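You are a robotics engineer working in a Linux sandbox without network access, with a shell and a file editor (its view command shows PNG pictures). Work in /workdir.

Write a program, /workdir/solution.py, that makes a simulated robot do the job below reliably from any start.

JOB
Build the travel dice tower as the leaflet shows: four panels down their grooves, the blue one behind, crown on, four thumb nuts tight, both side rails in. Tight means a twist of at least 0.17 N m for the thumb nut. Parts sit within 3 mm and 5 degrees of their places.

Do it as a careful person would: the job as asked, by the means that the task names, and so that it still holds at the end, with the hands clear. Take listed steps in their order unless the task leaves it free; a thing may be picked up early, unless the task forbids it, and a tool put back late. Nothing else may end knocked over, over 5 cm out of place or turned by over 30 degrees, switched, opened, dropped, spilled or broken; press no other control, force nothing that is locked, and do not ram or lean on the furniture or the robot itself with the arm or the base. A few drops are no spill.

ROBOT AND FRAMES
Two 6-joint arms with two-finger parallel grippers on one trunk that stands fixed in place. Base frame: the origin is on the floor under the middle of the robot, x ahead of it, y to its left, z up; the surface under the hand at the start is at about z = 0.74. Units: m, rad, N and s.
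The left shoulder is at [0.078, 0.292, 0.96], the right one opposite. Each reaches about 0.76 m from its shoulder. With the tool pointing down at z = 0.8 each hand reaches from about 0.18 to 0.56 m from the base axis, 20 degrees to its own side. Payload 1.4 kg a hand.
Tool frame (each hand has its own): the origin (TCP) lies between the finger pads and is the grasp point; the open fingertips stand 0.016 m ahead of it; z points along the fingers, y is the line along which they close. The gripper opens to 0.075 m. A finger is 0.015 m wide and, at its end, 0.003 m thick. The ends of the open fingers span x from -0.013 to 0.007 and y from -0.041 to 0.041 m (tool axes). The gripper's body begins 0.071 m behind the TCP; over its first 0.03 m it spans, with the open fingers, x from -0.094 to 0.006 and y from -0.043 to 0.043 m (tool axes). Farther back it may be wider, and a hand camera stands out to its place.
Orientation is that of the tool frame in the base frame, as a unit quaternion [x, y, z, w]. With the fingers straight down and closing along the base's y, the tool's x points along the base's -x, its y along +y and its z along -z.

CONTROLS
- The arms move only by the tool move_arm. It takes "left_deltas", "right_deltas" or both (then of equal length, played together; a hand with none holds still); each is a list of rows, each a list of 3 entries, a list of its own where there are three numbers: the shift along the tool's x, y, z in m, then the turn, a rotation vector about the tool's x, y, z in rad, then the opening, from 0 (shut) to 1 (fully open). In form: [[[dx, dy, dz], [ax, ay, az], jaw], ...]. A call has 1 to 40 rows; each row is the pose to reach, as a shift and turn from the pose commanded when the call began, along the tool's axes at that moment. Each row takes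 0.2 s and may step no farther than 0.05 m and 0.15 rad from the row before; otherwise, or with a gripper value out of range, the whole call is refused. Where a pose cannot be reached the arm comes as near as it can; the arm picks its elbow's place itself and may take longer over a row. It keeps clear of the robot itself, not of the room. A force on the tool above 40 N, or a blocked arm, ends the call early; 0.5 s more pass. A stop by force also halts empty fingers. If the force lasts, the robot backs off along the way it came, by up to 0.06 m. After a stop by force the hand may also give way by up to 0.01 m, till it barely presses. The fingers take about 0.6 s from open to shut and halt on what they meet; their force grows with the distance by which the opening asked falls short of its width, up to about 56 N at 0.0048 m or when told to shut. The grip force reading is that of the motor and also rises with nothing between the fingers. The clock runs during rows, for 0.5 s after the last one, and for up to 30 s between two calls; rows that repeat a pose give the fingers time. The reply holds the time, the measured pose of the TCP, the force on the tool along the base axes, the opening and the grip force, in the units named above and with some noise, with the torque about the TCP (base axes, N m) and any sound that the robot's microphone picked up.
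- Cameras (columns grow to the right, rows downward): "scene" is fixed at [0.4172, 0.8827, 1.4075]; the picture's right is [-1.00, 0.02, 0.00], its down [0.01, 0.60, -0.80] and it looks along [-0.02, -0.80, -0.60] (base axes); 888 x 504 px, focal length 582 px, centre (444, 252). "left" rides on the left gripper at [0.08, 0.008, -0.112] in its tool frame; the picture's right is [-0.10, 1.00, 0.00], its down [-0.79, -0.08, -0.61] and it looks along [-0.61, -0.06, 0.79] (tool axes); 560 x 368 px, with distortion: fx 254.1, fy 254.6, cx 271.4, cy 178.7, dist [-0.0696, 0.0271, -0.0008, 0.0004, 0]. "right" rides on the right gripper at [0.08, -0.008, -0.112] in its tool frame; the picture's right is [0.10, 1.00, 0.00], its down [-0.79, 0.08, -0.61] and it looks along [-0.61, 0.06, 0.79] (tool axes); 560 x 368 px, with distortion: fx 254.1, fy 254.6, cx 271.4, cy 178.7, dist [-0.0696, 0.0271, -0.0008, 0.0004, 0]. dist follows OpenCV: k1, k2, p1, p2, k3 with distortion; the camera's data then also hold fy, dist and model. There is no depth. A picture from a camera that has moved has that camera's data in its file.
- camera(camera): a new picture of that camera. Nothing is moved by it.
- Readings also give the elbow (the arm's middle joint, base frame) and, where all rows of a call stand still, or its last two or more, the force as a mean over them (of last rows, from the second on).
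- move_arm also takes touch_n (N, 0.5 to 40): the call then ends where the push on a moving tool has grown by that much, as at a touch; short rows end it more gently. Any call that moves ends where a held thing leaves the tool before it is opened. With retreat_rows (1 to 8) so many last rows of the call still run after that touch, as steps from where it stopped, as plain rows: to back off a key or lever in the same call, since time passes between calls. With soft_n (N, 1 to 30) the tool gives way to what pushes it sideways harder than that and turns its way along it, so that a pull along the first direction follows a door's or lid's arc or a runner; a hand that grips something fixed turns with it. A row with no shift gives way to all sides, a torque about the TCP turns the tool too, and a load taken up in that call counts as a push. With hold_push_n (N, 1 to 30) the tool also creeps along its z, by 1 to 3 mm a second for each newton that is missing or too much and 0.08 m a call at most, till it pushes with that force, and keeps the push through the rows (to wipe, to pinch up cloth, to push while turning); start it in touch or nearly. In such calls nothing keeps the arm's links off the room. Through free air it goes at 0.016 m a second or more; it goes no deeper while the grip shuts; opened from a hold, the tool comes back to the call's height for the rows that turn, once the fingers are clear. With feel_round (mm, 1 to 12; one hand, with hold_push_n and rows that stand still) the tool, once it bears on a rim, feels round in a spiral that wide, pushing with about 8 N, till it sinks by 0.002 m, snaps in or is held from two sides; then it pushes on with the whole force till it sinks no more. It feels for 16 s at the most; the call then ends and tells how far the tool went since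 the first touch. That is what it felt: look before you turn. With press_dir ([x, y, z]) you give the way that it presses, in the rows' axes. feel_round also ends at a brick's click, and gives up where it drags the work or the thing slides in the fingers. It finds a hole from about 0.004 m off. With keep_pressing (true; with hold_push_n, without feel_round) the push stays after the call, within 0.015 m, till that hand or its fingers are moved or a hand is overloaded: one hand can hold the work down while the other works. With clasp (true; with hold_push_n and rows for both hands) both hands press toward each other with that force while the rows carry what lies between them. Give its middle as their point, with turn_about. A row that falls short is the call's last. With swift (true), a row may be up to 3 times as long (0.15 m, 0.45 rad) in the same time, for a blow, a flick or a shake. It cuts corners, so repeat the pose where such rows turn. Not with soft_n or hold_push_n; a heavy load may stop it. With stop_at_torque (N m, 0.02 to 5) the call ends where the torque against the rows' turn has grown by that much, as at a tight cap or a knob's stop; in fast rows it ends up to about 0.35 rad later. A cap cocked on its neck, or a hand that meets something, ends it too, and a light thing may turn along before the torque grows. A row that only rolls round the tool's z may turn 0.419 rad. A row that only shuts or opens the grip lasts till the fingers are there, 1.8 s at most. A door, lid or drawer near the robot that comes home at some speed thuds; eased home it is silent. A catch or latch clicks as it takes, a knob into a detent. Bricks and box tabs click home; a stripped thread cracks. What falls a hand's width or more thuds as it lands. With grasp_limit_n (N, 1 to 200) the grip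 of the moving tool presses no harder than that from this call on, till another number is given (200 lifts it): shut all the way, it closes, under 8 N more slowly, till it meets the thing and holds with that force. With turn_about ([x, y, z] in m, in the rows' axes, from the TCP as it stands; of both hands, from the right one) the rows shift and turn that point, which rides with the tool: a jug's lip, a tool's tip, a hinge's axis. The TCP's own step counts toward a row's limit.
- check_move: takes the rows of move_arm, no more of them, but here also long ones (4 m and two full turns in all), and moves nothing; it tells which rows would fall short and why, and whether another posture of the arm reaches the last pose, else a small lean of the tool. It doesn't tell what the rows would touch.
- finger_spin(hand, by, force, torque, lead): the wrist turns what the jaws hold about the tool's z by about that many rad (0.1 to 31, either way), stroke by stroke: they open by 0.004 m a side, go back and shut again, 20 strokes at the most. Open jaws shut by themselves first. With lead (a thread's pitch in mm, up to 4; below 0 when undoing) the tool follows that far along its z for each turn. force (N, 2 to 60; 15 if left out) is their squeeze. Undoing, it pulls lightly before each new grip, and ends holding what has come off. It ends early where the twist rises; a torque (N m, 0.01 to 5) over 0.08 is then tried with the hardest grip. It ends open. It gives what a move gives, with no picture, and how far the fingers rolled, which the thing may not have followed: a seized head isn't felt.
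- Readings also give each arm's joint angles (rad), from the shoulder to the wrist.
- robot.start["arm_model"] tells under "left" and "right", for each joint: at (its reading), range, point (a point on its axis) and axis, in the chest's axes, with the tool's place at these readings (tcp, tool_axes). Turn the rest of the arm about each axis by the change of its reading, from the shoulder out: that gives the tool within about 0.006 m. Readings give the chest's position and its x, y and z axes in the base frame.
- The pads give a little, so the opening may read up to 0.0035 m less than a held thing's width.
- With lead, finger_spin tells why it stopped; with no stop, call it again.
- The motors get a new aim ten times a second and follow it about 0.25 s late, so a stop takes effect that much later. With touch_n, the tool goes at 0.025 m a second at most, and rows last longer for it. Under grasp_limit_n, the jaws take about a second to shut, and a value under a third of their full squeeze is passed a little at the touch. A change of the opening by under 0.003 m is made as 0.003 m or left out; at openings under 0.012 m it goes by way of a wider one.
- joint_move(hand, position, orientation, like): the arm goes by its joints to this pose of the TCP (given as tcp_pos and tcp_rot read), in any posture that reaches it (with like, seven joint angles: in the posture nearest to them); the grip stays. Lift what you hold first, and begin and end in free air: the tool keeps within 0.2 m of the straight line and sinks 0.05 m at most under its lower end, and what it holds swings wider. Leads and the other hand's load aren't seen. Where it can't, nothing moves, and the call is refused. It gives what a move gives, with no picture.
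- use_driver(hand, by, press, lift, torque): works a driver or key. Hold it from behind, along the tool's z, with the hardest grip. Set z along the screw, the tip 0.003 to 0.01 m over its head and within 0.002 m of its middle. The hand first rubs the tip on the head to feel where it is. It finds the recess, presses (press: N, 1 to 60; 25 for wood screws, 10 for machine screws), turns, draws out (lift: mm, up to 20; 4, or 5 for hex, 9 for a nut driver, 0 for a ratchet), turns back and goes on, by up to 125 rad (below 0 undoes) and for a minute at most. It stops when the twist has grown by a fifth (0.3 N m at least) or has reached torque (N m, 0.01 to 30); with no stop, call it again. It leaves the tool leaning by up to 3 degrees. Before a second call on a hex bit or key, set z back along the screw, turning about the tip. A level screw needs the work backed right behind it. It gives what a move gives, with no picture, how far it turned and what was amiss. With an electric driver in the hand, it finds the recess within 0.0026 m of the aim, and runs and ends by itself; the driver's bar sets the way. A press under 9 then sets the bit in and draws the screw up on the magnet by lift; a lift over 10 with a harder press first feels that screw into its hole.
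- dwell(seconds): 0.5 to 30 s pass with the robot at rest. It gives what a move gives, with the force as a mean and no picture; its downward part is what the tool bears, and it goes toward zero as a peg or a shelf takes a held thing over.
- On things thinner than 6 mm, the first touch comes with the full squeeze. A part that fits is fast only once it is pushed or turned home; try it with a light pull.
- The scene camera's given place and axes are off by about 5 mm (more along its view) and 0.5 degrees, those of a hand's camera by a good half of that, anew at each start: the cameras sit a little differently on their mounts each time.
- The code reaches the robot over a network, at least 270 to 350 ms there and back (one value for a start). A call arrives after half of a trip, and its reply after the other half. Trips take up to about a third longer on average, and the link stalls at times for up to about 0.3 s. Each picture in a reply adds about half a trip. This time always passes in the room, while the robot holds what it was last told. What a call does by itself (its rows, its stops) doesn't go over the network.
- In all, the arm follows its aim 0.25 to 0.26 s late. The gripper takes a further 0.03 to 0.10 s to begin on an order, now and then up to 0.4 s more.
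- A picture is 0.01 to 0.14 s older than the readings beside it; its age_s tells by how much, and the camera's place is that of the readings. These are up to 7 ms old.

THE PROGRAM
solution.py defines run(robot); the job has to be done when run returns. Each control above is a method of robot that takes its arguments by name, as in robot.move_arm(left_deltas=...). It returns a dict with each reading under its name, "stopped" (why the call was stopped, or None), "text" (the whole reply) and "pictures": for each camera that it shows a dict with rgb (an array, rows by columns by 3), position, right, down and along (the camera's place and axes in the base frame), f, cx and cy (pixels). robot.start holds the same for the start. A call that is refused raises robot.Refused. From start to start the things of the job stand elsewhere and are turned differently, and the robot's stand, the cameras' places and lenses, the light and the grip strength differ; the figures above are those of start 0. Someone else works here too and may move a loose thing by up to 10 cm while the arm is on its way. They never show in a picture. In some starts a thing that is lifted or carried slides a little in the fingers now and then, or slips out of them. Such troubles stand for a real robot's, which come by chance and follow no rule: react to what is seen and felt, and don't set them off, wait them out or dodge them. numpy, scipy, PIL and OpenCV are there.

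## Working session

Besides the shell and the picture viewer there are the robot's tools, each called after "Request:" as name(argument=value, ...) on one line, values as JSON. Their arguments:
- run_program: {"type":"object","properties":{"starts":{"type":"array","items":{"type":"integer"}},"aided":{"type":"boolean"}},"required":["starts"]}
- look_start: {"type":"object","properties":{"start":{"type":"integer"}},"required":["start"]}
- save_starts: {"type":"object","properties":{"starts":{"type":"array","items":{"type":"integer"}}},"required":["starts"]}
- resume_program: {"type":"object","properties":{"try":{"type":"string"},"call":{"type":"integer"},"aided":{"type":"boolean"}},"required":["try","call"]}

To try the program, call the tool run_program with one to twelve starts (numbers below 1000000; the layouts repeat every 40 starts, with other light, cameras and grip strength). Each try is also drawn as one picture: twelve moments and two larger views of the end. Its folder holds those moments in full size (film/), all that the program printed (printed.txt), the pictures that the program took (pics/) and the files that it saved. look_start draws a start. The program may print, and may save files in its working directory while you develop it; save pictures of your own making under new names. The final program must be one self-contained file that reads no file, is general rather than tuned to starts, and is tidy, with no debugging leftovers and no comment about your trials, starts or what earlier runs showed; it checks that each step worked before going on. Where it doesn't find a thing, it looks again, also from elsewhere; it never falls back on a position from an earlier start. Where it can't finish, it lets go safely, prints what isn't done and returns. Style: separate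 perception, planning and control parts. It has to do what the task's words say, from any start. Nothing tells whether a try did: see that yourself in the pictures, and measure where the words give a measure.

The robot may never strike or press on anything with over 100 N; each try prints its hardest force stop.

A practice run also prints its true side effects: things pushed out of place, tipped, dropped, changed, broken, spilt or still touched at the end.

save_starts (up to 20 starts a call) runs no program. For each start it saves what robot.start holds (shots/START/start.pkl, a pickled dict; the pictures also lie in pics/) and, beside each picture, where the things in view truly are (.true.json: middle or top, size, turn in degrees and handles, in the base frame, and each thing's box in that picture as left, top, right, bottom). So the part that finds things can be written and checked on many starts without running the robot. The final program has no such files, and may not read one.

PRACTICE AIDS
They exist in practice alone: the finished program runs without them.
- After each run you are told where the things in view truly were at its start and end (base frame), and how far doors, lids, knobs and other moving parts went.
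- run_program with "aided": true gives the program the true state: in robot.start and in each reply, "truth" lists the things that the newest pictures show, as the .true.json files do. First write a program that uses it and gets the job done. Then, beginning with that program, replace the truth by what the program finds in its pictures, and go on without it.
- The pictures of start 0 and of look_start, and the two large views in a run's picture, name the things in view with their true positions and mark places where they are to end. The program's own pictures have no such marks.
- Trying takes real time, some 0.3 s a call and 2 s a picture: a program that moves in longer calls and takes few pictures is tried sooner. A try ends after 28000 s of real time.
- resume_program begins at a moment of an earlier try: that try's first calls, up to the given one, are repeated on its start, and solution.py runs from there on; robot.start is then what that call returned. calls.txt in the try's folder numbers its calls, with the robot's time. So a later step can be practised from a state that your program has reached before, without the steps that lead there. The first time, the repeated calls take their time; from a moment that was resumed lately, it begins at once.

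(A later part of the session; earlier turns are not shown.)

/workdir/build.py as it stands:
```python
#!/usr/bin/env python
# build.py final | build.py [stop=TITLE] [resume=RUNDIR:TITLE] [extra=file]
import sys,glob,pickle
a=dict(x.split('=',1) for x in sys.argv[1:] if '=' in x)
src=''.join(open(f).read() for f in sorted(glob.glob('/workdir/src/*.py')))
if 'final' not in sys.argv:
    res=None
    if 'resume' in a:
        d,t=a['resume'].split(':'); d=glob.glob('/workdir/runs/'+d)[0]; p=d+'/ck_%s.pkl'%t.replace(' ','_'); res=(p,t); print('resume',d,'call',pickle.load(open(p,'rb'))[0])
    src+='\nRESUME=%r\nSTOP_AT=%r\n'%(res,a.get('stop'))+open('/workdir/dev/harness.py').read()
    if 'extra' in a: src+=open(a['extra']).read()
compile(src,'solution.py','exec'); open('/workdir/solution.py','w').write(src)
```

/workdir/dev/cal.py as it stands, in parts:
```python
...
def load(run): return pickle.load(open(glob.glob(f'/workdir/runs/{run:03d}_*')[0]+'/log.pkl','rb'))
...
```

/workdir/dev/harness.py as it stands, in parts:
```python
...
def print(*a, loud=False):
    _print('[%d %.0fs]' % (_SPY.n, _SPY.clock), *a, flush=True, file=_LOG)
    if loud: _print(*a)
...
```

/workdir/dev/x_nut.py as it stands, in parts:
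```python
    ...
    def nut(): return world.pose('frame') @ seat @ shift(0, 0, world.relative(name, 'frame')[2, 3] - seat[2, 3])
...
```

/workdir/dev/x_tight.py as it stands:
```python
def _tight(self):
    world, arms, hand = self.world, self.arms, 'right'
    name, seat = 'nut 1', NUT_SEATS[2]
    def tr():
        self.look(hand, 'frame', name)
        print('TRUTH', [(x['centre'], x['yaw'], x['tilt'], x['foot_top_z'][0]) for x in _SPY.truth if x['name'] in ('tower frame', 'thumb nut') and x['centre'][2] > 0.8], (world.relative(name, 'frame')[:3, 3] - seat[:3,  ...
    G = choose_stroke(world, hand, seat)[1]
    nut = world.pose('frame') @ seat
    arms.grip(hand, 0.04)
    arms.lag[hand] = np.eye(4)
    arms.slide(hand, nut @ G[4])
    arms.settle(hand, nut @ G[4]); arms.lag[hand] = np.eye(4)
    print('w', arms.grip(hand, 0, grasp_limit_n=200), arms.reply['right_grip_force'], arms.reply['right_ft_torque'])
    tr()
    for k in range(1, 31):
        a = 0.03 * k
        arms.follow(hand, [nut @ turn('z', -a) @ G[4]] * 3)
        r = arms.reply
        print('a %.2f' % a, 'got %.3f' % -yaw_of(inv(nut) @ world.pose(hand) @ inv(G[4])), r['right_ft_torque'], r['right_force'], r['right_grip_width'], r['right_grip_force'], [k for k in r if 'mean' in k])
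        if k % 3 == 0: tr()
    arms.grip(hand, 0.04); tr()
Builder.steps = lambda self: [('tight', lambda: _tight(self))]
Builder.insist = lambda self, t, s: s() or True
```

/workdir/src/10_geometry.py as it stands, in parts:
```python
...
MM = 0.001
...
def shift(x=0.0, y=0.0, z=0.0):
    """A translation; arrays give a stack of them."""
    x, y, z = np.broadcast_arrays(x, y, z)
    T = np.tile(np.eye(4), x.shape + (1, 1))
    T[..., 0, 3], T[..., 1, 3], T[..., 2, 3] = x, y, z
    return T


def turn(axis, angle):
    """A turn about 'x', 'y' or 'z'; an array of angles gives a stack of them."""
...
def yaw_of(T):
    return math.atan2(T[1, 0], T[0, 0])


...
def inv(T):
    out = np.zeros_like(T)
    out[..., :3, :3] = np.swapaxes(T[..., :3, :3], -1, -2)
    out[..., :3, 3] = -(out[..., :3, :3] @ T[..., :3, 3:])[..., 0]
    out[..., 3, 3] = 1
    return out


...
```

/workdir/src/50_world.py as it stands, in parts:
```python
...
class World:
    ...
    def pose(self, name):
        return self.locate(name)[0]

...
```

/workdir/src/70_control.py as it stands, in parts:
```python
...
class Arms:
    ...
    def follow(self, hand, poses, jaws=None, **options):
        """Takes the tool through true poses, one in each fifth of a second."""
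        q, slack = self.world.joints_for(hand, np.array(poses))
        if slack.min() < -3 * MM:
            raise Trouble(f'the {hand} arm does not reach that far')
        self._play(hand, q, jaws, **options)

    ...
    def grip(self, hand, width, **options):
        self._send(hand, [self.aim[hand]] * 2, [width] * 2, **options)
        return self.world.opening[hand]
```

Request:
resume_program(try="016_start12", call=277, aided=true)

```text
start 12: the program ran to its end; ended at 756 s after 49 calls; force stops 0; side effects: none; picture: runs/017_start12/film.png
truly, at the start (base frame, m): tower frame middle [0.452, -0.024, 0.827], turned -89.0 degrees; short yellow panel middle [0.358, 0.329, 0.798], turned -101.0 degrees; clear panel middle [0.36, 0.21, 0.815], turned -101.0 degrees; blue panel middle [0.466, 0.308, 0.815], turned -101.0 degrees; tall red panel middle [0.419, 0.199, 0.814], turned -101.0 degrees; square crown middle [0.453, -0.272, 0.752], turned -88.0 degrees; side rail middle [0.365, -0.39, 0.761], turned -88.0 degrees; side rail middle [0.36, -0.265, 0.761], turned -88.0 degrees; thumb nut middle [0.495, -0.37, 0.753], turned -88.0 degrees; thumb nut middle [0.497, -0.426, 0.753], turned -88.0 degrees; thumb nut middle [0.437, -0.372, 0.753], turned -88.0 degrees; thumb nut middle [0.439, -0.428, 0.753], turned -88.0 degrees; fittings tray middle [0.432, -0.325, 0.746], turned -88.0 degrees; panel stand middle [0.401, 0.261, 0.753], turned -101.0 degrees; travel tower leaflet middle [0.708, -0.25, 0.873], turned -86.0 degrees
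truly, at the end (base frame, m): tower frame middle [0.298, -0.05, 0.827], turned -116.0 degrees; short yellow panel middle [0.313, -0.019, 0.841], turned 154.0 degrees; clear panel middle [0.282, 0.019, 0.825], turned -116.0 degrees; blue panel middle [0.362, -0.021, 0.825], turned 63.0 degrees; tall red panel middle [0.332, 0.018, 0.825], turned -26.0 degrees; square crown middle [0.323, 0.0, 0.899], turned 154.0 degrees; side rail middle [0.364, -0.391, 0.761], turned -88.0 degrees; thumb nut middle [0.262, -0.021, 0.912], turned 155.0 degrees; panel stand middle [0.401, 0.261, 0.753], turned -101.0 degrees; fittings tray middle [0.432, -0.325, 0.746], turned -88.0 degrees
ALL DONE
```

```bash
cd /workdir && grep -v '  see' runs/017_start12/log.txt | cut -c1-200
```

```text
[277 0s] ===== tight
[283 692s] w 0.0214 55.9 [-0.02, 0.07, 0.04]
[284 692s] TRUTH [([0.307, -0.038, 0.827], -90.0, 0, 0.74), ([0.262, -0.028, 0.912], -155.0, 0, 0.905)] [ 0.2049 -0.0173 -0.4176]
[285 695s] a 0.03 got 0.015 [-0.06, 0.15, 0.12] [0.0, 0.8, -0.7] 0.0214 55.4 ['left_mean force', 'right_mean force']
[286 697s] a 0.06 got 0.043 [-0.03, 0.13, 0.17] [0.3, -0.3, -1.6] 0.0214 56.4 ['left_mean force', 'right_mean force']
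[287 698s] a 0.09 got 0.075 [0.06, -0.12, 0.19] [-1.4, -0.9, -2.2] 0.0214 55.9 ['left_mean force', 'right_mean force']
[288 698s] TRUTH [([0.306, -0.038, 0.827], -90.0, 0, 0.74), ([0.261, -0.028, 0.912], -160.0, 0, 0.905)] [ 0.2479 -0.017  -0.4982]
[289 701s] a 0.12 got 0.097 [0.11, -0.31, 0.21] [-1.4, -0.8, -0.1] 0.0214 56.1 ['left_mean force', 'right_mean force']
[290 702s] a 0.15 got 0.121 [0.12, -0.3, 0.25] [-0.9, -0.4, -0.7] 0.0214 56.0 ['left_mean force', 'right_mean force']
[291 704s] a 0.18 got 0.154 [0.07, -0.23, 0.31] [-1.3, -2.6, -3.2] 0.0214 56.1 ['left_mean force', 'right_mean force']
[292 704s] TRUTH [([0.306, -0.037, 0.827], -90.0, 0, 0.74), ([0.262, -0.027, 0.913], -165.0, 0, 0.905)] [ 0.2586 -0.0634 -0.5494]
[293 706s] a 0.21 got 0.183 [0.01, 0.03, 0.28] [-0.4, -0.9, -2.7] 0.0214 55.9 ['left_mean force', 'right_mean force']
[294 708s] a 0.24 got 0.208 [0.03, -0.15, 0.29] [-1.8, -1.2, -1.2] 0.0214 56.3 ['left_mean force', 'right_mean force']
[295 709s] a 0.27 got 0.234 [0.04, -0.12, 0.29] [-0.6, -0.4, -2.3] 0.0214 56.1 ['left_mean force', 'right_mean force']
[296 709s] TRUTH [([0.306, -0.037, 0.827], -91.0, 0, 0.74), ([0.261, -0.026, 0.912], -169.0, 0, 0.905)] [ 0.2239 -0.0634 -0.2902]
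[297 712s] a 0.30 got 0.272 [-0.04, -0.14, 0.22] [-0.9, -0.2, -3.4] 0.0214 55.9 ['left_mean force', 'right_mean force']
[298 713s] a 0.33 got 0.292 [-0.01, -0.19, 0.33] [-1.3, 0.4, -0.4] 0.0214 55.9 ['left_mean force', 'right_mean force']
[299 715s] a 0.36 got 0.324 [-0.01, -0.02, 0.28] [0.2, 0.4, -0.9] 0.0214 55.5 ['left_mean force', 'right_mean force']
[300 715s] TRUTH [([0.306, -0.038, 0.827], -93.0, 0, 0.74), ([0.261, -0.025, 0.912], -174.0, 0, 0.905)] [ 0.2077 -0.0722 -0.3156]
[301 718s] a 0.39 got 0.355 [-0.03, -0.18, 0.32] [-1.3, -1.3, -2.9] 0.0214 56.1 ['left_mean force', 'right_mean force']
[302 719s] a 0.42 got 0.386 [0.0, -0.08, 0.29] [-0.1, 0.2, -2.1] 0.0214 55.7 ['left_mean force', 'right_mean force']
[303 721s] a 0.45 got 0.413 [-0.02, -0.08, 0.32] [-0.9, 0.7, -0.5] 0.0214 56.7 ['left_mean force', 'right_mean force']
[304 721s] TRUTH [([0.305, -0.039, 0.827], -97.0, 0, 0.74), ([0.262, -0.024, 0.912], -179.0, 0, 0.905)] [ 0.1962 -0.0781 -0.3344]
[305 724s] a 0.48 got 0.444 [-0.07, 0.0, 0.29] [0.3, -0.4, -1.6] 0.0214 56.4 ['left_mean force', 'right_mean force']
[306 725s] a 0.51 got 0.471 [-0.02, 0.03, 0.34] [0.2, 0.4, -0.9] 0.0214 56.1 ['left_mean force', 'right_mean force']
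[307 727s] a 0.54 got 0.501 [-0.02, -0.01, 0.29] [-0.1, 0.4, -1.3] 0.0214 56.3 ['left_mean force', 'right_mean force']
[308 727s] TRUTH [([0.304, -0.041, 0.827], -100.0, 0, 0.74), ([0.261, -0.023, 0.912], 176.0, 0, 0.905)] [ 0.183  -0.0851 -0.3403]
[309 730s] a 0.57 got 0.537 [0.0, -0.05, 0.24] [0.3, 0.6, -1.2] 0.0214 56.0 ['left_mean force', 'right_mean force']
[310 732s] a 0.60 got 0.557 [-0.1, -0.18, 0.35] [-0.9, 0.2, -2.3] 0.0214 56.0 ['left_mean force', 'right_mean force']
[311 733s] a 0.63 got 0.593 [-0.02, 0.04, 0.32] [-0.1, 0.1, -1.6] 0.0214 56.6 ['left_mean force', 'right_mean force']
[312 733s] TRUTH [([0.303, -0.043, 0.827], -104.0, 0, 0.74), ([0.261, -0.022, 0.912], 171.0, 0, 0.905)] [ 0.1852 -0.0783 -0.3061]
[313 736s] a 0.66 got 0.624 [-0.03, 0.01, 0.28] [-0.6, -0.2, -2.5] 0.0214 55.9 ['left_mean force', 'right_mean force']
[314 738s] a 0.69 got 0.651 [-0.05, 0.01, 0.3] [0.7, 1.3, -0.4] 0.0214 55.9 ['left_mean force', 'right_mean force']
[315 739s] a 0.72 got 0.679 [0.07, -0.08, 0.41] [-1.9, -4.0, -4.1] 0.0214 56.1 ['left_mean force', 'right_mean force']
[316 739s] TRUTH [([0.301, -0.045, 0.827], -108.0, 0, 0.74), ([0.261, -0.021, 0.912], 166.0, 0, 0.905)] [ 0.1805 -0.0791 -0.2925]
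[317 742s] a 0.75 got 0.715 [-0.01, 0.01, 0.29] [0.9, 0.6, -1.9] 0.0214 55.8 ['left_mean force', 'right_mean force']
[318 744s] a 0.78 got 0.736 [-0.1, -0.1, 0.31] [-0.1, 0.5, -2.4] 0.0214 56.4 ['left_mean force', 'right_mean force']
[319 745s] a 0.81 got 0.767 [-0.04, 0.06, 0.32] [1.2, 0.5, -1.2] 0.0214 55.8 ['left_mean force', 'right_mean force']
[320 745s] TRUTH [([0.3, -0.047, 0.827], -112.0, 0, 0.74), ([0.262, -0.021, 0.912], 161.0, 0, 0.905)] [ 0.1688 -0.0832 -0.3034]
[321 748s] a 0.84 got 0.806 [-0.03, 0.05, 0.26] [1.0, 1.1, -1.2] 0.0214 56.4 ['left_mean force', 'right_mean force']
[322 750s] a 0.87 got 0.837 [-0.15, -0.16, 0.22] [-1.2, -0.6, -1.5] 0.0214 56.3 ['left_mean force', 'right_mean force']
[323 751s] a 0.90 got 0.866 [0.0, 0.06, 0.26] [-0.9, -0.7, -2.0] 0.0214 56.0 ['left_mean force', 'right_mean force']
[324 751s] TRUTH [([0.298, -0.05, 0.827], -116.0, 0, 0.74), ([0.262, -0.021, 0.912], 156.0, 0, 0.905)] [ 0.156  -0.0927 -0.3168]
[326 755s] TRUTH [([0.298, -0.05, 0.827], -116.0, 0, 0.74), ([0.262, -0.021, 0.912], 155.0, 0, 0.905)] [ 0.1527 -0.0923 -0.3249]
[326 755s] ALL DONE
```

```bash
cd /workdir
python - <<'E'
s=open('dev/x_tight.py').read()
i=s.index("    for k in range(1, 31)"); j=s.index("    arms.grip(hand, 0.04); tr()")
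s=s[:i]+'''    def pr(a):
        r = arms.reply
        print('a %.2f' % a, 'got %.3f' % -yaw_of(inv(nut) @ world.pose(hand) @ inv(G[4])), r['right_ft_torque'], r['right_force'], r['right_grip_width'], r['right_grip_force'], (world.pose(hand)[2,3]-(nut@G[4])[2,3])*1000, r.get('right_mean force'))
    arms.follow(hand, [shift(0, 0, -d * MM) @ nut @ G[4] for d in (4, 8, 12, 12, 12)]); pr(0); tr()
    for k in range(1, 13):
        a = 0.05 * k
        arms.follow(hand, [shift(0, 0, -0.012) @ nut @ turn('z', -a) @ G[4]] * 3); pr(a)
        if k % 2 == 0: tr()
    arms.follow(hand, [shift(0, 0, -d * MM) @ nut @ turn('z', -a) @ G[4] for d in (16, 20, 25, 30, 30, 30)]); pr(a); tr()
    for k in range(13, 25):
        a = 0.05 * k
        arms.follow(hand, [shift(0, 0, -0.03) @ nut @ turn('z', -a) @ G[4]] * 3); pr(a)
        if k % 2 == 0: tr()
    arms.follow(hand, [shift(0, 0, -d * MM) @ nut @ turn('z', -a) @ G[4] for d in (20, 10, 0, 0)]); pr(a)
'''+s[j:]
open('dev/x_tight.py','w').write(s)
E
python build.py resume=016_start12:tight extra=dev/x_tight.py
```

```text
resume /workdir/runs/016_start12 call 277
```

Request:
resume_program(try="016_start12", call=277, aided=true)

```text
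start 12: the program ran to its end; ended at 756 s after 51 calls; force stops 0; side effects: none; picture: runs/018_start12/film.png
truly, at the start (base frame, m): tower frame middle [0.452, -0.024, 0.827], turned -89.0 degrees; short yellow panel middle [0.358, 0.329, 0.798], turned -101.0 degrees; clear panel middle [0.36, 0.21, 0.815], turned -101.0 degrees; blue panel middle [0.466, 0.308, 0.815], turned -101.0 degrees; tall red panel middle [0.419, 0.199, 0.814], turned -101.0 degrees; square crown middle [0.453, -0.272, 0.752], turned -88.0 degrees; side rail middle [0.365, -0.39, 0.761], turned -88.0 degrees; side rail middle [0.36, -0.265, 0.761], turned -88.0 degrees; thumb nut middle [0.495, -0.37, 0.753], turned -88.0 degrees; thumb nut middle [0.497, -0.426, 0.753], turned -88.0 degrees; thumb nut middle [0.437, -0.372, 0.753], turned -88.0 degrees; thumb nut middle [0.439, -0.428, 0.753], turned -88.0 degrees; fittings tray middle [0.432, -0.325, 0.746], turned -88.0 degrees; panel stand middle [0.401, 0.261, 0.753], turned -101.0 degrees; travel tower leaflet middle [0.708, -0.25, 0.873], turned -86.0 degrees
truly, at the end (base frame, m): tower frame middle [0.307, -0.038, 0.827], turned -90.0 degrees; short yellow panel middle [0.306, -0.004, 0.841], turned 180.0 degrees; clear panel middle [0.262, 0.017, 0.825], turned -90.0 degrees; blue panel middle [0.352, 0.017, 0.825], turned 90.0 degrees; tall red panel middle [0.307, 0.038, 0.825], turned 0.0 degrees; square crown middle [0.307, 0.018, 0.899], turned -180.0 degrees; side rail middle [0.364, -0.391, 0.761], turned -88.0 degrees; thumb nut middle [0.495, -0.37, 0.753], turned -88.0 degrees; thumb nut middle [0.497, -0.426, 0.753], turned -88.0 degrees; thumb nut middle [0.262, -0.028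, 0.912], turned 159.0 degrees; panel stand middle [0.401, 0.261, 0.753], turned -101.0 degrees; fittings tray middle [0.432, -0.325, 0.746], turned -88.0 degrees
ALL DONE
```

```bash
cd /workdir && grep -v '  see' runs/018_start12/log.txt | cut -c1-200
```

```text
[277 0s] ===== tight
[284 695s] w 0.0214 55.7 [-0.05, 0.04, 0.0]
[285 695s] TRUTH [([0.307, -0.038, 0.827], -90.0, 0, 0.74), ([0.262, -0.028, 0.912], -155.0, 0, 0.905)] [ 0.27    0.0272 -0.5692]
[286 698s] a 0.00 got -0.003 [-0.06, 0.05, 0.12] [1.5, 1.7, 6.9] 0.0214 56.4 -1.6903771830191205 [1.27, 2.07, 8.29]
[287 698s] TRUTH [([0.307, -0.038, 0.827], -90.0, 0, 0.74), ([0.262, -0.028, 0.912], -156.0, 0, 0.905)] [ 0.2899  0.0559 -0.6577]
[288 700s] a 0.05 got 0.041 [-0.13, 0.31, 0.15] [1.0, 1.7, 6.5] 0.0214 55.7 -2.126813590809018 [1.37, 1.58, 7.48]
[289 702s] a 0.10 got 0.085 [-0.2, 0.31, 0.23] [0.4, -0.1, 6.0] 0.0214 56.0 -2.0629532882541213 [0.37, -0.27, 5.95]
[290 702s] TRUTH [([0.307, -0.038, 0.827], -90.0, 0, 0.74), ([0.262, -0.028, 0.912], -161.0, 0, 0.905)] [ 0.2963  0.0673 -0.6833]
[291 705s] a 0.15 got 0.132 [-0.15, 0.3, 0.24] [0.2, 1.2, 5.8] 0.0214 55.8 -1.7177299979719285 [0.93, 0.33, 5.8]
[292 706s] a 0.20 got 0.177 [-0.21, 0.22, 0.26] [0.4, -0.5, 5.0] 0.0214 56.3 -1.765970025349839 [-0.25, -1.52, 5.82]
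[293 706s] TRUTH [([0.307, -0.038, 0.827], -90.0, 0, 0.74), ([0.262, -0.028, 0.912], -166.0, 0, 0.905)] [ 0.3163  0.0517 -0.815 ]
[294 709s] a 0.25 got 0.220 [-0.19, 0.2, 0.33] [0.3, -0.4, 5.4] 0.0214 56.1 -1.7021307403639607 [0.08, -0.43, 6.0]
[295 710s] a 0.30 got 0.266 [-0.13, 0.22, 0.37] [-0.4, -0.1, 7.0] 0.0214 56.3 -1.5017271062750526 [1.05, 0.72, 7.08]
[296 710s] TRUTH [([0.307, -0.038, 0.827], -90.0, 0, 0.74), ([0.262, -0.028, 0.912], -171.0, 0, 0.905)] [ 0.3233  0.0303 -0.8323]
[297 713s] a 0.35 got 0.313 [-0.13, 0.18, 0.38] [0.7, -0.5, 5.7] 0.0214 56.1 -1.4757109073674224 [0.64, 0.58, 6.29]
[298 714s] a 0.40 got 0.358 [-0.18, 0.2, 0.4] [0.2, 0.1, 4.9] 0.0214 56.1 -1.3915378766662378 [0.27, -0.41, 5.49]
[299 714s] TRUTH [([0.307, -0.038, 0.827], -90.0, 0, 0.74), ([0.262, -0.028, 0.912], -176.0, 0, 0.905)] [ 0.31   -0.023  -0.9176]
[300 717s] a 0.45 got 0.398 [-0.19, 0.25, 0.5] [0.4, -1.2, 6.2] 0.0214 55.8 -1.6607494298653824 [0.3, -0.71, 5.68]
[301 719s] a 0.50 got 0.449 [-0.19, 0.23, 0.59] [0.5, -0.3, 5.2] 0.0214 56.1 -1.554908236190422 [0.61, -0.56, 5.26]
[302 719s] TRUTH [([0.307, -0.038, 0.827], -90.0, 0, 0.74), ([0.262, -0.028, 0.912], 179.0, 0, 0.905)] [ 0.293  -0.0563 -0.9326]
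[303 721s] a 0.55 got 0.493 [-0.17, 0.1, 0.61] [-0.2, -1.1, 4.6] 0.0215 56.2 -1.7283823646762064 [-0.77, -0.95, 5.38]
[304 723s] a 0.60 got 0.538 [-0.11, 0.26, 0.45] [-1.3, -0.4, 4.2] 0.0216 55.9 -1.6342283986947592 [1.3, 0.84, 6.65]
[305 723s] TRUTH [([0.307, -0.038, 0.827], -90.0, 0, 0.74), ([0.262, -0.028, 0.912], 175.0, 0, 0.905)] [ 0.287  -0.0705 -0.9082]
[306 726s] a 0.60 got 0.558 [-0.3, 0.42, 0.51] [0.9, -0.2, 15.4] 0.0217 55.7 -2.7275533171214894 [0.55, -0.38, 16.07]
[307 726s] TRUTH [([0.307, -0.038, 0.827], -90.0, 0, 0.74), ([0.262, -0.028, 0.912], 174.0, 0, 0.905)] [ 0.2848 -0.086  -1.0071]
[308 729s] a 0.65 got 0.601 [-0.35, 0.4, 0.56] [-0.4, -1.9, 14.9] 0.0219 56.2 -2.9936447804311817 [-0.33, -1.77, 15.2]
[309 730s] a 0.70 got 0.656 [-0.29, 0.5, 0.52] [-0.4, -2.0, 14.6] 0.0221 56.1 -3.1861120262846043 [-0.28, -1.46, 15.26]
[310 730s] TRUTH [([0.307, -0.038, 0.827], -90.0, 0, 0.74), ([0.262, -0.028, 0.912], 172.0, 0, 0.905)] [ 0.2628 -0.1295 -0.9695]
[311 733s] a 0.75 got 0.704 [-0.23, 0.48, 0.48] [-0.7, -1.0, 15.8] 0.0223 55.9 -3.066520014069929 [-0.48, -1.82, 15.04]
[312 734s] a 0.80 got 0.754 [-0.27, 0.42, 0.44] [-0.8, -1.1, 15.0] 0.0225 56.2 -3.451574098766508 [-0.37, -1.57, 15.05]
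[313 734s] TRUTH [([0.307, -0.038, 0.827], -90.0, 0, 0.74), ([0.262, -0.028, 0.912], 171.0, 0, 0.905)] [ 0.2593 -0.1447 -0.8996]
[314 737s] a 0.85 got 0.817 [-0.15, 0.36, 0.39] [-1.2, -2.4, 14.8] 0.0226 55.7 -3.7849290606587482 [-1.02, -2.43, 13.76]
[315 738s] a 0.90 got 0.870 [-0.2, 0.33, 0.31] [-0.6, -0.7, 14.5] 0.0227 55.9 -4.052468180916313 [-0.62, -1.84, 13.84]
[316 738s] TRUTH [([0.307, -0.038, 0.827], -90.0, 0, 0.74), ([0.262, -0.028, 0.912], 171.0, 0, 0.905)] [ 0.2424 -0.1687 -0.8497]
[317 741s] a 0.95 got 0.927 [-0.22, 0.27, 0.29] [-1.2, -1.0, 14.3] 0.0228 55.9 -4.131409653527873 [-0.62, -1.66, 14.42]
[318 742s] a 1.00 got 0.988 [-0.14, 0.23, 0.14] [-2.3, -2.8, 12.8] 0.0227 55.5 -4.707595694691924 [-1.7, -2.74, 12.83]
[319 742s] TRUTH [([0.307, -0.038, 0.827], -90.0, 0, 0.74), ([0.262, -0.028, 0.912], 170.0, 0, 0.905)] [ 0.228  -0.1761 -0.8019]
[320 745s] a 1.05 got 1.039 [-0.14, 0.27, 0.12] [-1.9, -1.1, 15.1] 0.0227 56.2 -4.521655836131955 [-1.09, -2.18, 14.01]
[321 746s] a 1.10 got 1.089 [-0.16, 0.33, 0.15] [0.3, -1.0, 14.2] 0.0227 56.0 -4.675313178988727 [-0.52, -1.0, 15.03]
[322 746s] TRUTH [([0.307, -0.038, 0.827], -90.0, 0, 0.74), ([0.262, -0.027, 0.912], 164.0, 0, 0.905)] [ 0.2268 -0.1702 -0.7553]
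[323 749s] a 1.15 got 1.143 [-0.13, 0.24, 0.09] [-1.9, -2.2, 15.1] 0.0227 56.1 -4.525074760300951 [-1.39, -1.74, 14.39]
[324 751s] a 1.20 got 1.183 [-0.11, 0.35, 0.12] [-1.5, -1.9, 14.9] 0.0227 56.1 -4.701662238816073 [-0.21, -1.03, 14.52]
[325 751s] TRUTH [([0.307, -0.037, 0.827], -90.0, 0, 0.74), ([0.262, -0.027, 0.912], 159.0, 0, 0.905)] [ 0.2156 -0.1735 -0.7367]
[326 754s] a 1.20 got 1.190 [0.05, -0.08, 0.11] [-2.6, -2.0, -0.3] 0.0227 55.8 -2.5778033219044927 None
[328 755s] TRUTH [([0.307, -0.038, 0.827], -90.0, 0, 0.74), ([0.262, -0.028, 0.912], 159.0, 0, 0.905)] [ 0.2002 -0.172  -0.691 ]
[328 755s] ALL DONE
```

```bash
cd /workdir && python - <<'E'
import pickle,glob
base=None
for d in ['018_start12','017_start12','013_start11','013_start12']:
  L=pickle.load(open('runs/%s/calls.pkl'%d,'rb'))
  for e in L:
    ks=[k for k in e['r'] if not k.startswith(('left_','right_','chest','clock','stopped','truth','taken','right joints','left joints'))]
    if ks: print(d,e['n'],{k:e['r'][k] for k in ks})
E
tail -5 runs/018_start12/calls.txt; ls runs/018_start12 | grep -v '^p0'
```

```text
013_start11 2 {'head pan, tilt': [-0.152, 1.124]}
013_start11 4 {'head pan, tilt': [-0.152, 1.124]}
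013_start11 6 {'head pan, tilt': [-0.152, 1.124]}
013_start11 8 {'head pan, tilt': [-0.152, 1.124]}
013_start11 9 {'head pan, tilt': [-0.152, 1.124]}
013_start11 11 {'head pan, tilt': [-0.152, 1.124]}
013_start11 13 {'head pan, tilt': [-0.152, 1.124]}
013_start11 14 {'head pan, tilt': [-0.152, 1.124]}
013_start11 16 {'head pan, tilt': [-0.152, 1.124]}
013_start11 18 {'head pan, tilt': [-0.152, 1.124]}
013_start11 20 {'head pan, tilt': [-0.152, 1.124]}
013_start11 21 {'head pan, tilt': [-0.152, 1.124]}
013_start11 23 {'head pan, tilt': [-0.152, 1.124]}
013_start11 25 {'head pan, tilt': [-0.152, 1.124]}
013_start11 26 {'head pan, tilt': [-0.152, 1.124]}
013_start11 27 {'head pan, tilt': [-0.152, 1.124]}
013_start11 28 {'head pan, tilt': [-0.152, 1.124]}
013_start11 29 {'head pan, tilt': [-0.152, 1.124]}
013_start11 30 {'head pan, tilt': [-0.152, 1.124]}
013_start11 31 {'head pan, tilt': [-0.152, 1.124]}
013_start11 32 {'head pan, tilt': [-0.152, 1.124]}
013_start11 33 {'head pan, tilt': [-0.152, 1.124]}
013_start11 34 {'head pan, tilt': [-0.152, 1.124]}
013_start11 35 {'head pan, tilt': [-0.152, 1.124]}
013_start11 36 {'head pan, tilt': [-0.152, 1.124]}
013_start11 37 {'head pan, tilt': [-0.152, 1.124]}
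013_start11 38 {'head pan, tilt': [-0.152, 1.124]}
013_start11 40 {'head pan, tilt': [-0.152, 1.124]}
013_start11 42 {'head pan, tilt': [-0.152, 1.124]}
013_start11 43 {'head pan, tilt': [-0.152, 1.124]}
013_start11 44 {'head pan, tilt': [-0.152, 1.124]}
013_start11 45 {'head pan, tilt': [-0.152, 1.124]}
013_start11 46 {'head pan, tilt': [-0.152, 1.124]}
013_start11 48 {'head pan, tilt': [-0.152, 1.124]}
013_start11 49 {'head pan, tilt': [-0.152, 1.124]}
013_start11 52 {'head pan, tilt': [-0.152, 1.124]}
013_start11 55 {'head pan, tilt': [-0.152, 1.124]}
013_start11 56 {'head pan, tilt': [-0.152, 1.124]}
013_start11 57 {'head pan, tilt': [-0.152, 1.124]}
013_start11 58 {'head pan, tilt': [-0.152, 1.124]}
013_start11 59 {'head pan, tilt': [-0.152, 1.124]}
013_start11 60 {'head pan, tilt': [-0.152, 1.124]}
013_start11 61 {'head pan, tilt': [-0.152, 1.124]}
013_start11 62 {'head pan, tilt': [-0.152, 1.124]}
013_start11 63 {'head pan, tilt': [-0.152, 1.124]}
013_start11 66 {'head pan, tilt': [-0.152, 1.124]}
013_start11 68 {'head pan, tilt': [-0.152, 1.124]}
013_start11 69 {'head pan, tilt': [-0.152, 1.124]}
013_start11 70 {'head pan, tilt': [-0.152, 1.124]}
013_start11 71 {'head pan, tilt': [-0.152, 1.124]}
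013_start11 72 {'head pan, tilt': [-0.152, 1.124]}
013_start11 74 {'head pan, tilt': [-0.152, 1.124]}
013_start11 75 {'head pan, tilt': [-0.152, 1.124]}
013_start11 78 {'head pan, tilt': [-0.152, 1.124]}
013_start11 81 {'head pan, tilt': [-0.152, 1.124]}
013_start11 82 {'head pan, tilt': [-0.152, 1.124]}
013_start11 83 {'head pan, tilt': [-0.152, 1.124]}
013_start11 84 {'head pan, tilt': [-0.152, 1.124]}
013_start11 85 {'head pan, tilt': [-0.152, 1.124]}
013_start11 86 {'head pan, tilt': [-0.152, 1.124]}
013_start11 87 {'head pan, tilt': [-0.152, 1.124]}
013_start11 88 {'head pan, tilt': [-0.152, 1.124]}
013_start11 89 {'head pan, tilt': [-0.152, 1.124]}
013_start11 90 {'head pan, tilt': [-0.152, 1.124]}
013_start11 93 {'head pan, tilt': [-0.152, 1.124]}
013_start11 95 {'head pan, tilt': [-0.152, 1.124]}
013_start11 96 {'head pan, tilt': [-0.152, 1.124]}
013_start11 97 {'head pan, tilt': [-0.152, 1.124]}
013_start11 98 {'head pan, tilt': [-0.152, 1.124]}
013_start11 99 {'head pan, tilt': [-0.152, 1.124]}
013_start11 101 {'head pan, tilt': [-0.152, 1.124]}
013_start11 102 {'head pan, tilt': [-0.152, 1.124]}
013_start11 103 {'head pan, tilt': [-0.152, 1.124]}
013_start11 106 {'head pan, tilt': [-0.152, 1.124]}
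013_start11 109 {'head pan, tilt': [-0.152, 1.124]}
013_start11 110 {'head pan, tilt': [-0.152, 1.124]}
013_start11 111 {'head pan, tilt': [-0.152, 1.124]}
013_start11 112 {'head pan, tilt': [-0.152, 1.124]}
013_start11 113 {'head pan, tilt': [-0.152, 1.124]}
013_start11 114 {'head pan, tilt': [-0.152, 1.124]}
013_start11 115 {'head pan, tilt': [-0.152, 1.124]}
013_start11 116 {'head pan, tilt': [-0.152, 1.124]}
013_start11 117 {'head pan, tilt': [-0.152, 1.124]}
013_start11 118 {'head pan, tilt': [-0.152, 1.124]}
013_start11 119 {'head pan, tilt': [-0.152, 1.124]}
013_start11 122 {'head pan, tilt': [-0.152, 1.124]}
013_start11 124 {'head pan, tilt': [-0.152, 1.124]}
013_start11 125 {'head pan, tilt': [-0.152, 1.124]}
013_start11 126 {'head pan, tilt': [-0.152, 1.124]}
013_start11 127 {'head pan, tilt': [-0.152, 1.124]}
013_start11 128 {'head pan, tilt': [-0.152, 1.124]}
013_start11 130 {'head pan, tilt': [-0.152, 1.124]}
013_start11 131 {'head pan, tilt': [-0.152, 1.124]}
013_start11 134 {'head pan, tilt': [-0.152, 1.124]}
013_start11 137 {'head pan, tilt': [-0.152, 1.124]}
013_start11 140 {'head pan, tilt': [-0.152, 1.124]}
013_start11 141 {'head pan, tilt': [-0.152, 1.124]}
013_start11 142 {'head pan, tilt': [-0.152, 1.124]}
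013_start11 143 {'head pan, tilt': [-0.152, 1.124]}
013_start11 144 {'head pan, tilt': [-0.152, 1.124]}
013_start11 145 {'head pan, tilt': [-0.152, 1.124]}
013_start11 146 {'head pan, tilt': [-0.152, 1.124]}
013_start11 147 {'head pan, tilt': [-0.152, 1.124]}
013_start11 148 {'head pan, tilt': [-0.152, 1.124]}
013_start11 149 {'head pan, tilt': [-0.152, 1.124]}
013_start11 152 {'head pan, tilt': [-0.152, 1.124]}
013_start11 154 {'head pan, tilt': [-0.152, 1.124]}
013_start11 155 {'head pan, tilt': [-0.152, 1.124]}
013_start11 156 {'head pan, tilt': [-0.152, 1.124]}
013_start11 157 {'head pan, tilt': [-0.152, 1.124]}
013_start11 158 {'head pan, tilt': [-0.152, 1.124]}
013_start11 160 {'head pan, tilt': [-0.152, 1.124]}
013_start11 161 {'head pan, tilt': [-0.152, 1.124]}
013_start11 162 {'head pan, tilt': [-0.152, 1.124]}
013_start11 165 {'head pan, tilt': [-0.152, 1.124]}
013_start11 166 {'head pan, tilt': [-0.152, 1.124]}
013_start11 169 {'head pan, tilt': [-0.152, 1.124]}
013_start11 170 {'head pan, tilt': [-0.152, 1.124]}
013_start11 171 {'head pan, tilt': [-0.152, 1.124]}
013_start11 172 {'head pan, tilt': [-0.152, 1.124]}
013_start11 173 {'head pan, tilt': [-0.152, 1.124]}
013_start11 174 {'head pan, tilt': [-0.152, 1.124]}
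013_start11 175 {'head pan, tilt': [-0.152, 1.124]}
013_start11 178 {'head pan, tilt': [-0.152, 1.124]}
013_start11 180 {'head pan, tilt': [-0.152, 1.124]}
013_start11 181 {'head pan, tilt': [-0.152, 1.124]}
013_start11 182 {'head pan, tilt': [-0.152, 1.124]}
013_start11 183 {'head pan, tilt': [-0.152, 1.124]}
013_start11 184 {'head pan, tilt': [-0.152, 1.124]}
013_start11 185 {'head pan, tilt': [-0.152, 1.124]}
013_start11 187 {'head pan, tilt': [-0.152, 1.124]}
013_start11 188 {'head pan, tilt': [-0.152, 1.124]}
013_start11 191 {'head pan, tilt': [-0.152, 1.124]}
013_start11 194 {'head pan, tilt': [-0.152, 1.124]}
013_start11 195 {'head pan, tilt': [-0.152, 1.124]}
013_start11 196 {'head pan, tilt': [-0.152, 1.124]}
013_start11 197 {'head pan, tilt': [-0.152, 1.124]}
013_start11 198 {'head pan, tilt': [-0.152, 1.124]}
013_start11 199 {'head pan, tilt': [-0.152, 1.124]}
013_start11 202 {'head pan, tilt': [-0.152, 1.124]}
013_start11 205 {'head pan, tilt': [-0.152, 1.124]}
013_start11 206 {'head pan, tilt': [-0.152, 1.124]}
013_start11 207 {'head pan, tilt': [-0.152, 1.124]}
013_start11 208 {'head pan, tilt': [-0.152, 1.124]}
013_start11 209 {'head pan, tilt': [-0.152, 1.124]}
013_start11 210 {'head pan, tilt': [-0.152, 1.124]}
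013_start11 211 {'head pan, tilt': [-0.152, 1.124]}
013_start11 214 {'head pan, tilt': [-0.152, 1.124]}
013_start11 216 {'head pan, tilt': [-0.152, 1.124]}
013_start11 218 {'head pan, tilt': [-0.152, 1.124]}
013_start11 220 {'head pan, tilt': [-0.152, 1.124]}
324 750.7 s move_arm
325 751.1 s camera
326 753.5 s move_arm
327 755.0 s move_arm
328 755.4 s camera
calls.pkl
calls.txt
ck_end.pkl
ck_tight.pkl
film
film.png
log.txt
pics
printed.txt
solution.py
```

```bash
cd /workdir && python - <<'E'
s=open('dev/x_tight.py').read()
i=s.index("    arms.follow(hand, [shift(0, 0, -d * MM) @ nut @ G[4] for d in (4"); j=s.index("Builder.steps")
s=s[:i]+'''    def txt():
        t = [l for l in arms.reply['text'].split('\\n') if not l.startswith(('left_','right_','chest','head','clock','right joints'))]
        if t: print('TEXT', t)
    a = 0
    for rnd, n in enumerate((7, 5, 5, 5, 5)):
        arms.follow(hand, [shift(0, 0, -d * MM) @ nut @ turn('z', -a) @ G[4] for d in (4, 8, 12, 12, 12)]); pr(a); txt()
        for k in range(n):
            a += 0.04
            arms.follow(hand, [shift(0, 0, -0.012) @ nut @ turn('z', -a) @ G[4]] * 3); pr(a); txt()
        tr()
        a -= 0.05
        arms.follow(hand, [shift(0, 0, -d * MM) @ nut @ turn('z', -a) @ G[4] for d in (8, 4, 0, 0)]); pr(a)
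        arms.grip(hand, 0.04); tr(); txt()
        arms.grip(hand, 0); txt()
    arms.grip(hand, 0.04); tr()
'''+s[j:]
open('dev/x_tight.py','w').write(s)
E
python build.py resume=016_start12:tight extra=dev/x_tight.py
```

```text
resume /workdir/runs/016_start12 call 277
```

Request:
resume_program(try="016_start12", call=277, aided=true)

```text
start 12: the program ran to its end; ended at 776 s after 64 calls; force stops 0; side effects: none; picture: runs/019_start12/film.png
truly, at the start (base frame, m): tower frame middle [0.452, -0.024, 0.827], turned -89.0 degrees; short yellow panel middle [0.358, 0.329, 0.798], turned -101.0 degrees; clear panel middle [0.36, 0.21, 0.815], turned -101.0 degrees; blue panel middle [0.466, 0.308, 0.815], turned -101.0 degrees; tall red panel middle [0.419, 0.199, 0.814], turned -101.0 degrees; square crown middle [0.453, -0.272, 0.752], turned -88.0 degrees; side rail middle [0.365, -0.39, 0.761], turned -88.0 degrees; side rail middle [0.36, -0.265, 0.761], turned -88.0 degrees; thumb nut middle [0.495, -0.37, 0.753], turned -88.0 degrees; thumb nut middle [0.497, -0.426, 0.753], turned -88.0 degrees; thumb nut middle [0.437, -0.372, 0.753], turned -88.0 degrees; thumb nut middle [0.439, -0.428, 0.753], turned -88.0 degrees; fittings tray middle [0.432, -0.325, 0.746], turned -88.0 degrees; panel stand middle [0.401, 0.261, 0.753], turned -101.0 degrees; travel tower leaflet middle [0.708, -0.25, 0.873], turned -86.0 degrees
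truly, at the end (base frame, m): tower frame middle [0.308, -0.037, 0.827], turned -90.0 degrees; short yellow panel middle [0.308, -0.003, 0.841], turned 180.0 degrees; clear panel middle [0.264, 0.018, 0.825], turned -91.0 degrees; blue panel middle [0.354, 0.017, 0.825], turned 90.0 degrees; tall red panel middle [0.31, 0.039, 0.825], turned 0.0 degrees; square crown middle [0.31, 0.018, 0.899], turned 180.0 degrees; side rail middle [0.364, -0.391, 0.761], turned -88.0 degrees; thumb nut middle [0.495, -0.37, 0.753], turned -88.0 degrees; thumb nut middle [0.497, -0.426, 0.753], turned -88.0 degrees; thumb nut middle [0.264, -0.027, 0.912], turned 170.0 degrees; panel stand middle [0.401, 0.261, 0.753], turned -101.0 degrees; fittings tray middle [0.432, -0.325, 0.746], turned -88.0 degrees
ALL DONE
```

```bash
cd /workdir && grep -v '  see' runs/019_start12/log.txt | cut -c1-130
```

```text
[277 0s] ===== tight
[281 688s] w 0.0215 56.3 [0.04, 0.01, 0.07]
[282 688s] TRUTH [([0.307, -0.038, 0.827], -90.0, 0, 0.74), ([0.262, -0.028, 0.912], -155.0, 0, 0.905)] [ 0.2601  0.0191 -0.5967]
[283 690s] a 0.00 got -0.002 [-0.06, 0.02, 0.09] [1.1, 1.6, 8.4] 0.0215 55.6 -1.4154012904751267 [1.01, 1.15, 8.92]
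[284 692s] a 0.04 got 0.027 [-0.18, 0.28, 0.16] [0.8, 0.0, 6.5] 0.0215 56.2 -1.37629158361674 [0.7, 0.5, 6.78]
[285 694s] a 0.08 got 0.071 [-0.13, 0.32, 0.17] [0.8, 0.6, 7.2] 0.0215 56.2 -1.2094466033828466 [1.31, 0.82, 7.25]
[286 695s] a 0.12 got 0.102 [-0.08, 0.36, 0.19] [0.9, -1.1, 6.2] 0.0214 55.8 -0.9353169732843059 [0.84, -0.66, 6.19]
[287 696s] a 0.16 got 0.140 [-0.11, 0.24, 0.22] [-0.2, 0.0, 7.0] 0.0215 55.9 -0.9639221181292346 [0.46, -1.07, 6.51]
[288 698s] a 0.20 got 0.179 [-0.12, 0.27, 0.29] [-0.2, -1.6, 5.8] 0.0215 56.1 -0.8489868227457009 [0.24, -1.32, 5.62]
[289 700s] a 0.24 got 0.209 [-0.13, 0.2, 0.3] [0.2, 0.0, 7.5] 0.0215 56.0 -0.6873480348374983 [0.62, 0.33, 7.58]
[290 701s] a 0.28 got 0.250 [-0.11, 0.19, 0.36] [-0.1, -1.3, 7.0] 0.0215 55.9 -0.6069000818978987 [0.19, -0.05, 7.09]
[291 701s] TRUTH [([0.307, -0.038, 0.827], -90.0, 0, 0.74), ([0.262, -0.028, 0.912], -170.0, 0, 0.905)] [ 0.2784  0.001  -0.7324]
[292 704s] a 0.23 got 0.238 [0.02, 0.04, 0.0] [-2.3, -2.5, -0.2] 0.0214 55.9 -0.2500089874707401 None
[294 705s] TRUTH [([0.307, -0.038, 0.827], -90.0, 0, 0.74), ([0.262, -0.028, 0.912], -170.0, 0, 0.905)] [ 0.279   0.0207 -0.6347]
[296 710s] a 0.23 got 0.234 [-0.11, 0.03, 0.05] [0.9, 1.4, 8.6] 0.0214 56.3 -0.8643940221414459 [1.07, 2.39, 8.66]
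[297 711s] a 0.27 got 0.247 [-0.07, 0.01, 0.29] [-1.0, -1.8, 5.9] 0.0214 56.1 -1.161565255131003 [-0.88, -1.89, 4.99]
[298 713s] a 0.31 got 0.277 [-0.07, 0.18, 0.37] [0.4, 0.1, 5.9] 0.0214 55.7 -0.9655284274698861 [1.25, 0.5, 6.44]
[299 714s] a 0.35 got 0.313 [-0.1, 0.09, 0.43] [0.8, -0.7, 7.3] 0.0214 56.2 -0.8719645003113508 [0.2, -1.04, 5.84]
[300 716s] a 0.39 got 0.349 [-0.09, 0.12, 0.45] [0.3, -0.7, 6.2] 0.0214 56.1 -0.8219625943040043 [0.39, -0.4, 6.49]
[301 717s] a 0.43 got 0.384 [-0.07, 0.13, 0.45] [1.1, -1.3, 6.1] 0.0214 55.9 -0.7370448817914932 [0.58, -0.56, 6.14]
[302 717s] TRUTH [([0.307, -0.037, 0.827], -90.0, 0, 0.74), ([0.262, -0.027, 0.912], -178.0, 0, 0.905)] [ 0.2619 -0.0383 -0.6904]
[303 720s] a 0.38 got 0.377 [-0.04, -0.24, 0.14] [-1.1, -1.8, 0.5] 0.0214 55.4 -0.3837737886388526 None
[305 722s] TRUTH [([0.307, -0.037, 0.827], -90.0, 0, 0.74), ([0.262, -0.027, 0.912], -178.0, 0, 0.905)] [ 0.2584 -0.0711 -0.6875]
[307 726s] a 0.38 got 0.381 [-0.07, 0.2, 0.14] [0.4, 1.0, 8.8] 0.0213 56.0 0.42378632922634996 [1.07, 0.61, 8.18]
[308 728s] a 0.42 got 0.390 [-0.13, 0.07, 0.3] [0.0, -0.1, 6.8] 0.0213 56.1 0.5340942609234345 [-0.18, 0.05, 7.97]
[309 729s] a 0.46 got 0.413 [-0.18, 0.11, 0.55] [0.5, 0.1, 7.2] 0.0213 56.6 0.626266104269968 [0.98, 0.16, 7.43]
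[310 731s] a 0.50 got 0.445 [-0.15, 0.1, 0.53] [-0.1, -0.6, 7.7] 0.0213 56.2 0.7070949701947216 [0.46, 0.02, 7.36]
[311 732s] a 0.54 got 0.484 [-0.12, 0.23, 0.57] [1.0, -0.4, 8.2] 0.0214 56.5 0.7821621208090601 [0.77, 0.09, 7.47]
[312 734s] a 0.58 got 0.522 [-0.15, 0.2, 0.56] [0.8, 0.5, 8.4] 0.0214 56.0 0.7100466936176275 [0.58, -0.07, 9.24]
[313 734s] TRUTH [([0.308, -0.037, 0.827], -90.0, 0, 0.74), ([0.263, -0.027, 0.912], 175.0, 0, 0.905)] [ 0.2611 -0.0825 -0.6875]
[314 736s] a 0.53 got 0.513 [-0.09, -0.09, 0.17] [-1.4, -0.6, 0.6] 0.0214 56.4 1.0254668402985834 None
[316 738s] TRUTH [([0.308, -0.037, 0.827], -90.0, 0, 0.74), ([0.263, -0.027, 0.912], 175.0, 0, 0.905)] [ 0.2519 -0.1227 -0.7153]
[318 742s] a 0.53 got 0.529 [-0.13, 0.12, 0.18] [0.5, 2.2, 9.5] 0.0215 56.2 -0.15012474498998785 [0.53, 1.61, 9.06]
[319 744s] a 0.57 got 0.536 [-0.1, 0.27, 0.39] [0.1, -2.1, 5.6] 0.0215 56.0 -0.198915841676639 [0.09, -0.57, 6.79]
[320 745s] a 0.61 got 0.555 [-0.09, 0.12, 0.53] [0.5, -2.1, 6.8] 0.0215 55.9 -0.06192442814323407 [-0.03, -0.79, 7.42]
[321 747s] a 0.65 got 0.588 [-0.13, 0.11, 0.59] [0.2, -1.6, 6.2] 0.0216 55.9 0.057441561297832955 [0.09, -0.97, 6.57]
[322 748s] a 0.69 got 0.630 [-0.16, 0.06, 0.6] [0.4, 0.4, 6.5] 0.0218 56.3 0.20378592453973443 [1.12, 0.33, 7.43]
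[323 750s] a 0.73 got 0.669 [-0.12, 0.07, 0.58] [-0.4, -1.7, 5.2] 0.022 55.7 0.02507240529947552 [-0.03, -0.22, 6.57]
[324 750s] TRUTH [([0.307, -0.037, 0.827], -90.0, 0, 0.74), ([0.262, -0.027, 0.912], 172.0, 0, 0.905)] [ 0.2354 -0.1548 -0.6088]
[325 753s] a 0.68 got 0.665 [0.0, -0.08, 0.18] [-2.8, -3.0, -0.6] 0.022 56.3 0.648739693868694 None
[327 754s] TRUTH [([0.307, -0.037, 0.827], -90.0, 0, 0.74), ([0.262, -0.027, 0.912], 172.0, 0, 0.905)] [ 0.2392 -0.184  -0.5594]
[329 759s] a 0.68 got 0.678 [-0.04, 0.15, 0.16] [-0.1, -0.5, 7.4] 0.0221 55.8 -0.04177573428321146 [0.81, -0.32, 7.82]
[330 760s] a 0.72 got 0.687 [-0.04, 0.1, 0.34] [-1.2, -2.1, 6.3] 0.0221 56.3 -0.10711367461102572 [-0.26, -2.14, 6.46]
[331 762s] a 0.76 got 0.713 [-0.12, 0.34, 0.47] [0.4, -1.1, 6.1] 0.0222 55.9 -0.03967336592269888 [0.8, -1.11, 6.26]
[332 764s] a 0.80 got 0.753 [-0.15, 0.08, 0.45] [-0.1, -1.1, 6.5] 0.0223 55.9 0.09799499774287845 [0.61, -0.61, 6.84]
[333 765s] a 0.84 got 0.793 [-0.1, 0.21, 0.46] [-0.1, -1.5, 7.5] 0.0225 56.0 0.25278824567953606 [-0.25, -1.45, 6.79]
[334 767s] a 0.88 got 0.839 [-0.08, 0.29, 0.42] [0.0, -1.3, 7.9] 0.0226 56.2 0.26660497153274676 [-0.04, -0.64, 7.08]
[335 767s] TRUTH [([0.308, -0.037, 0.827], -90.0, 0, 0.74), ([0.263, -0.027, 0.912], 170.0, 0, 0.905)] [ 0.2446 -0.1846 -0.4517]
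[336 769s] a 0.83 got 0.829 [-0.07, 0.04, 0.09] [-1.8, -1.2, 0.8] 0.0226 56.0 0.9662568437650565 None
[338 771s] TRUTH [([0.308, -0.037, 0.827], -91.0, 0, 0.74), ([0.263, -0.027, 0.912], 170.0, 0, 0.905)] [ 0.2403 -0.1993 -0.357 ]
[341 775s] TRUTH [([0.308, -0.037, 0.827], -90.0, 0, 0.74), ([0.264, -0.027, 0.912], 170.0, 0, 0.905)] [ 0.2342 -0.2176 -0.3063]
[341 775s] ALL DONE
```

```bash
cd /workdir
cat dev/t10.py; sed -n 1,30p dev/t8.py
```

```text
exec(open('/workdir/dev/t8.py').read().split("def sl(")[0])
for s in map(int,sys.argv[1:]):
    w=ideal(s); w.table_edge=w.pose('tray')[0,3]-.205; t0=time.time()
    F=choose_frame_place(w); t1=time.time(); w.things['frame'].T=F
    for p in PANELS: w.put(p,'frame',PANEL_SEAT[p],sd6(1,1,1,1))
    txt='%2d F %.3f %.3f %4d r%3d |'%(s,F[0,3],F[1,3],np.degrees(yaw_of(F)),1000*rate_frames(w,F[None])[0])
    for n,h,S in [('crown','right',CROWN_SEAT)]+[(n,'right',S) for n,S in zip(NUTS,NUT_SEATS)]+[(n,'right',S) for n,S in zip(RAILS,RAIL_SEATS)]:
        r,p=rate_plans(w,h,n,S,F[None]); G=p[0][0] if p[0] else np.eye(4)
        txt+=' %s %3d p%3d'%(n[:2],max(1000*r[0],-99),np.degrees(np.arctan2(G[2,0],-G[2,2]))*-1)
        if n in NUTS: txt+=' (%.1f %.1f)'%tuple(choose_stroke(w,h,S)[0] for h in SIDE)
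        w.put(n,'frame',S,sd6(1,1,1,1))
    print(txt,'%.1fs %.1fs'%(t1-t0,time.time()-t1),flush=True)
exec(open('/workdir/dev/off.py').read()); from lay import things
# feasibility of frame poses, nominal arms
def ideal(s):
    w=World(start_of(s)); tr=things(s)
    for n,k in (('frame','tower frame'),('stand','panel stand'),('tray','fittings tray')):
        t=tr[k][0]; w.put(n,None,flat(*t['centre'][:2],TABLE,np.radians(t['yaw'])),sd6(1,1,1,1))
    for p in PANELS: w.put(p,'stand',IN_STAND[p],sd6(1,1,1,1))
    for names,k in ((('crown',),'square crown'),(NUTS,'thumb nut'),(RAILS,'side rail')):
        for n,t in zip(names,tr[k]): w.put(n,None,flat(*t['centre'][:2],TABLE+.006,np.radians(t['yaw'])),sd6(1,1,1,1))
    return w
def sl(h,T): return solve_joints(h,T)[1]
def grid(*a): return lattice(*a).T
def tipz(p): return 16*np.cos(p)+np.where(p>0,10*np.sin(p),-5*np.sin(p))
def clear(shape_list,G,opening):
    B=hand_balls(opening); P=apply(G,B[:,:3]); return (Solid(shape_list).distance(P)-B[:,3]).min(1)
FR=frame_shape(); fr=FR.boxes+[box((x-3,x+3),(y-3,y+3),(150,174)) for x,y in STUDS]
def tower(k): return fr+[b for p in PANELS[:k] for b in panel_boxes(p,PANEL_SEAT[p])]
def analyse(w,Fs):
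    out={}
    for k,p in enumerate(PANELS):
        x,yaw,pit=grid([-20,-10,0,10,20],[0,np.pi],np.arange(-.9,.91,.15))
        G=shift(x*MM,0,(PANEL_HEIGHT[p]-5)*MM)@hand_down(yaw,pit)
        pick=np.minimum(sl('left',w.pose(p)@G),sl('left',shift(0,0,.04)@w.pose(p)@G))
        best=np.full(len(Fs),-1.)
        for flip in ((0,) if k<2 else (0,np.pi)):
            S=PANEL_SEAT[p]@turn('z',flip); ok=(clear(tower(k),S@G,.02)>.002)&(pick>.01)
            if not ok.any(): continue
            up=shift(0,0,(PANEL_HEIGHT[p]+12)*MM)
            v=np.minimum(sl('left',Fs[:,None]@S@G[ok]),sl('left',Fs[:,None]@up@S@G[ok]))
            best=np.maximum(best,np.minimum(v,pick[ok]).max(1))
```

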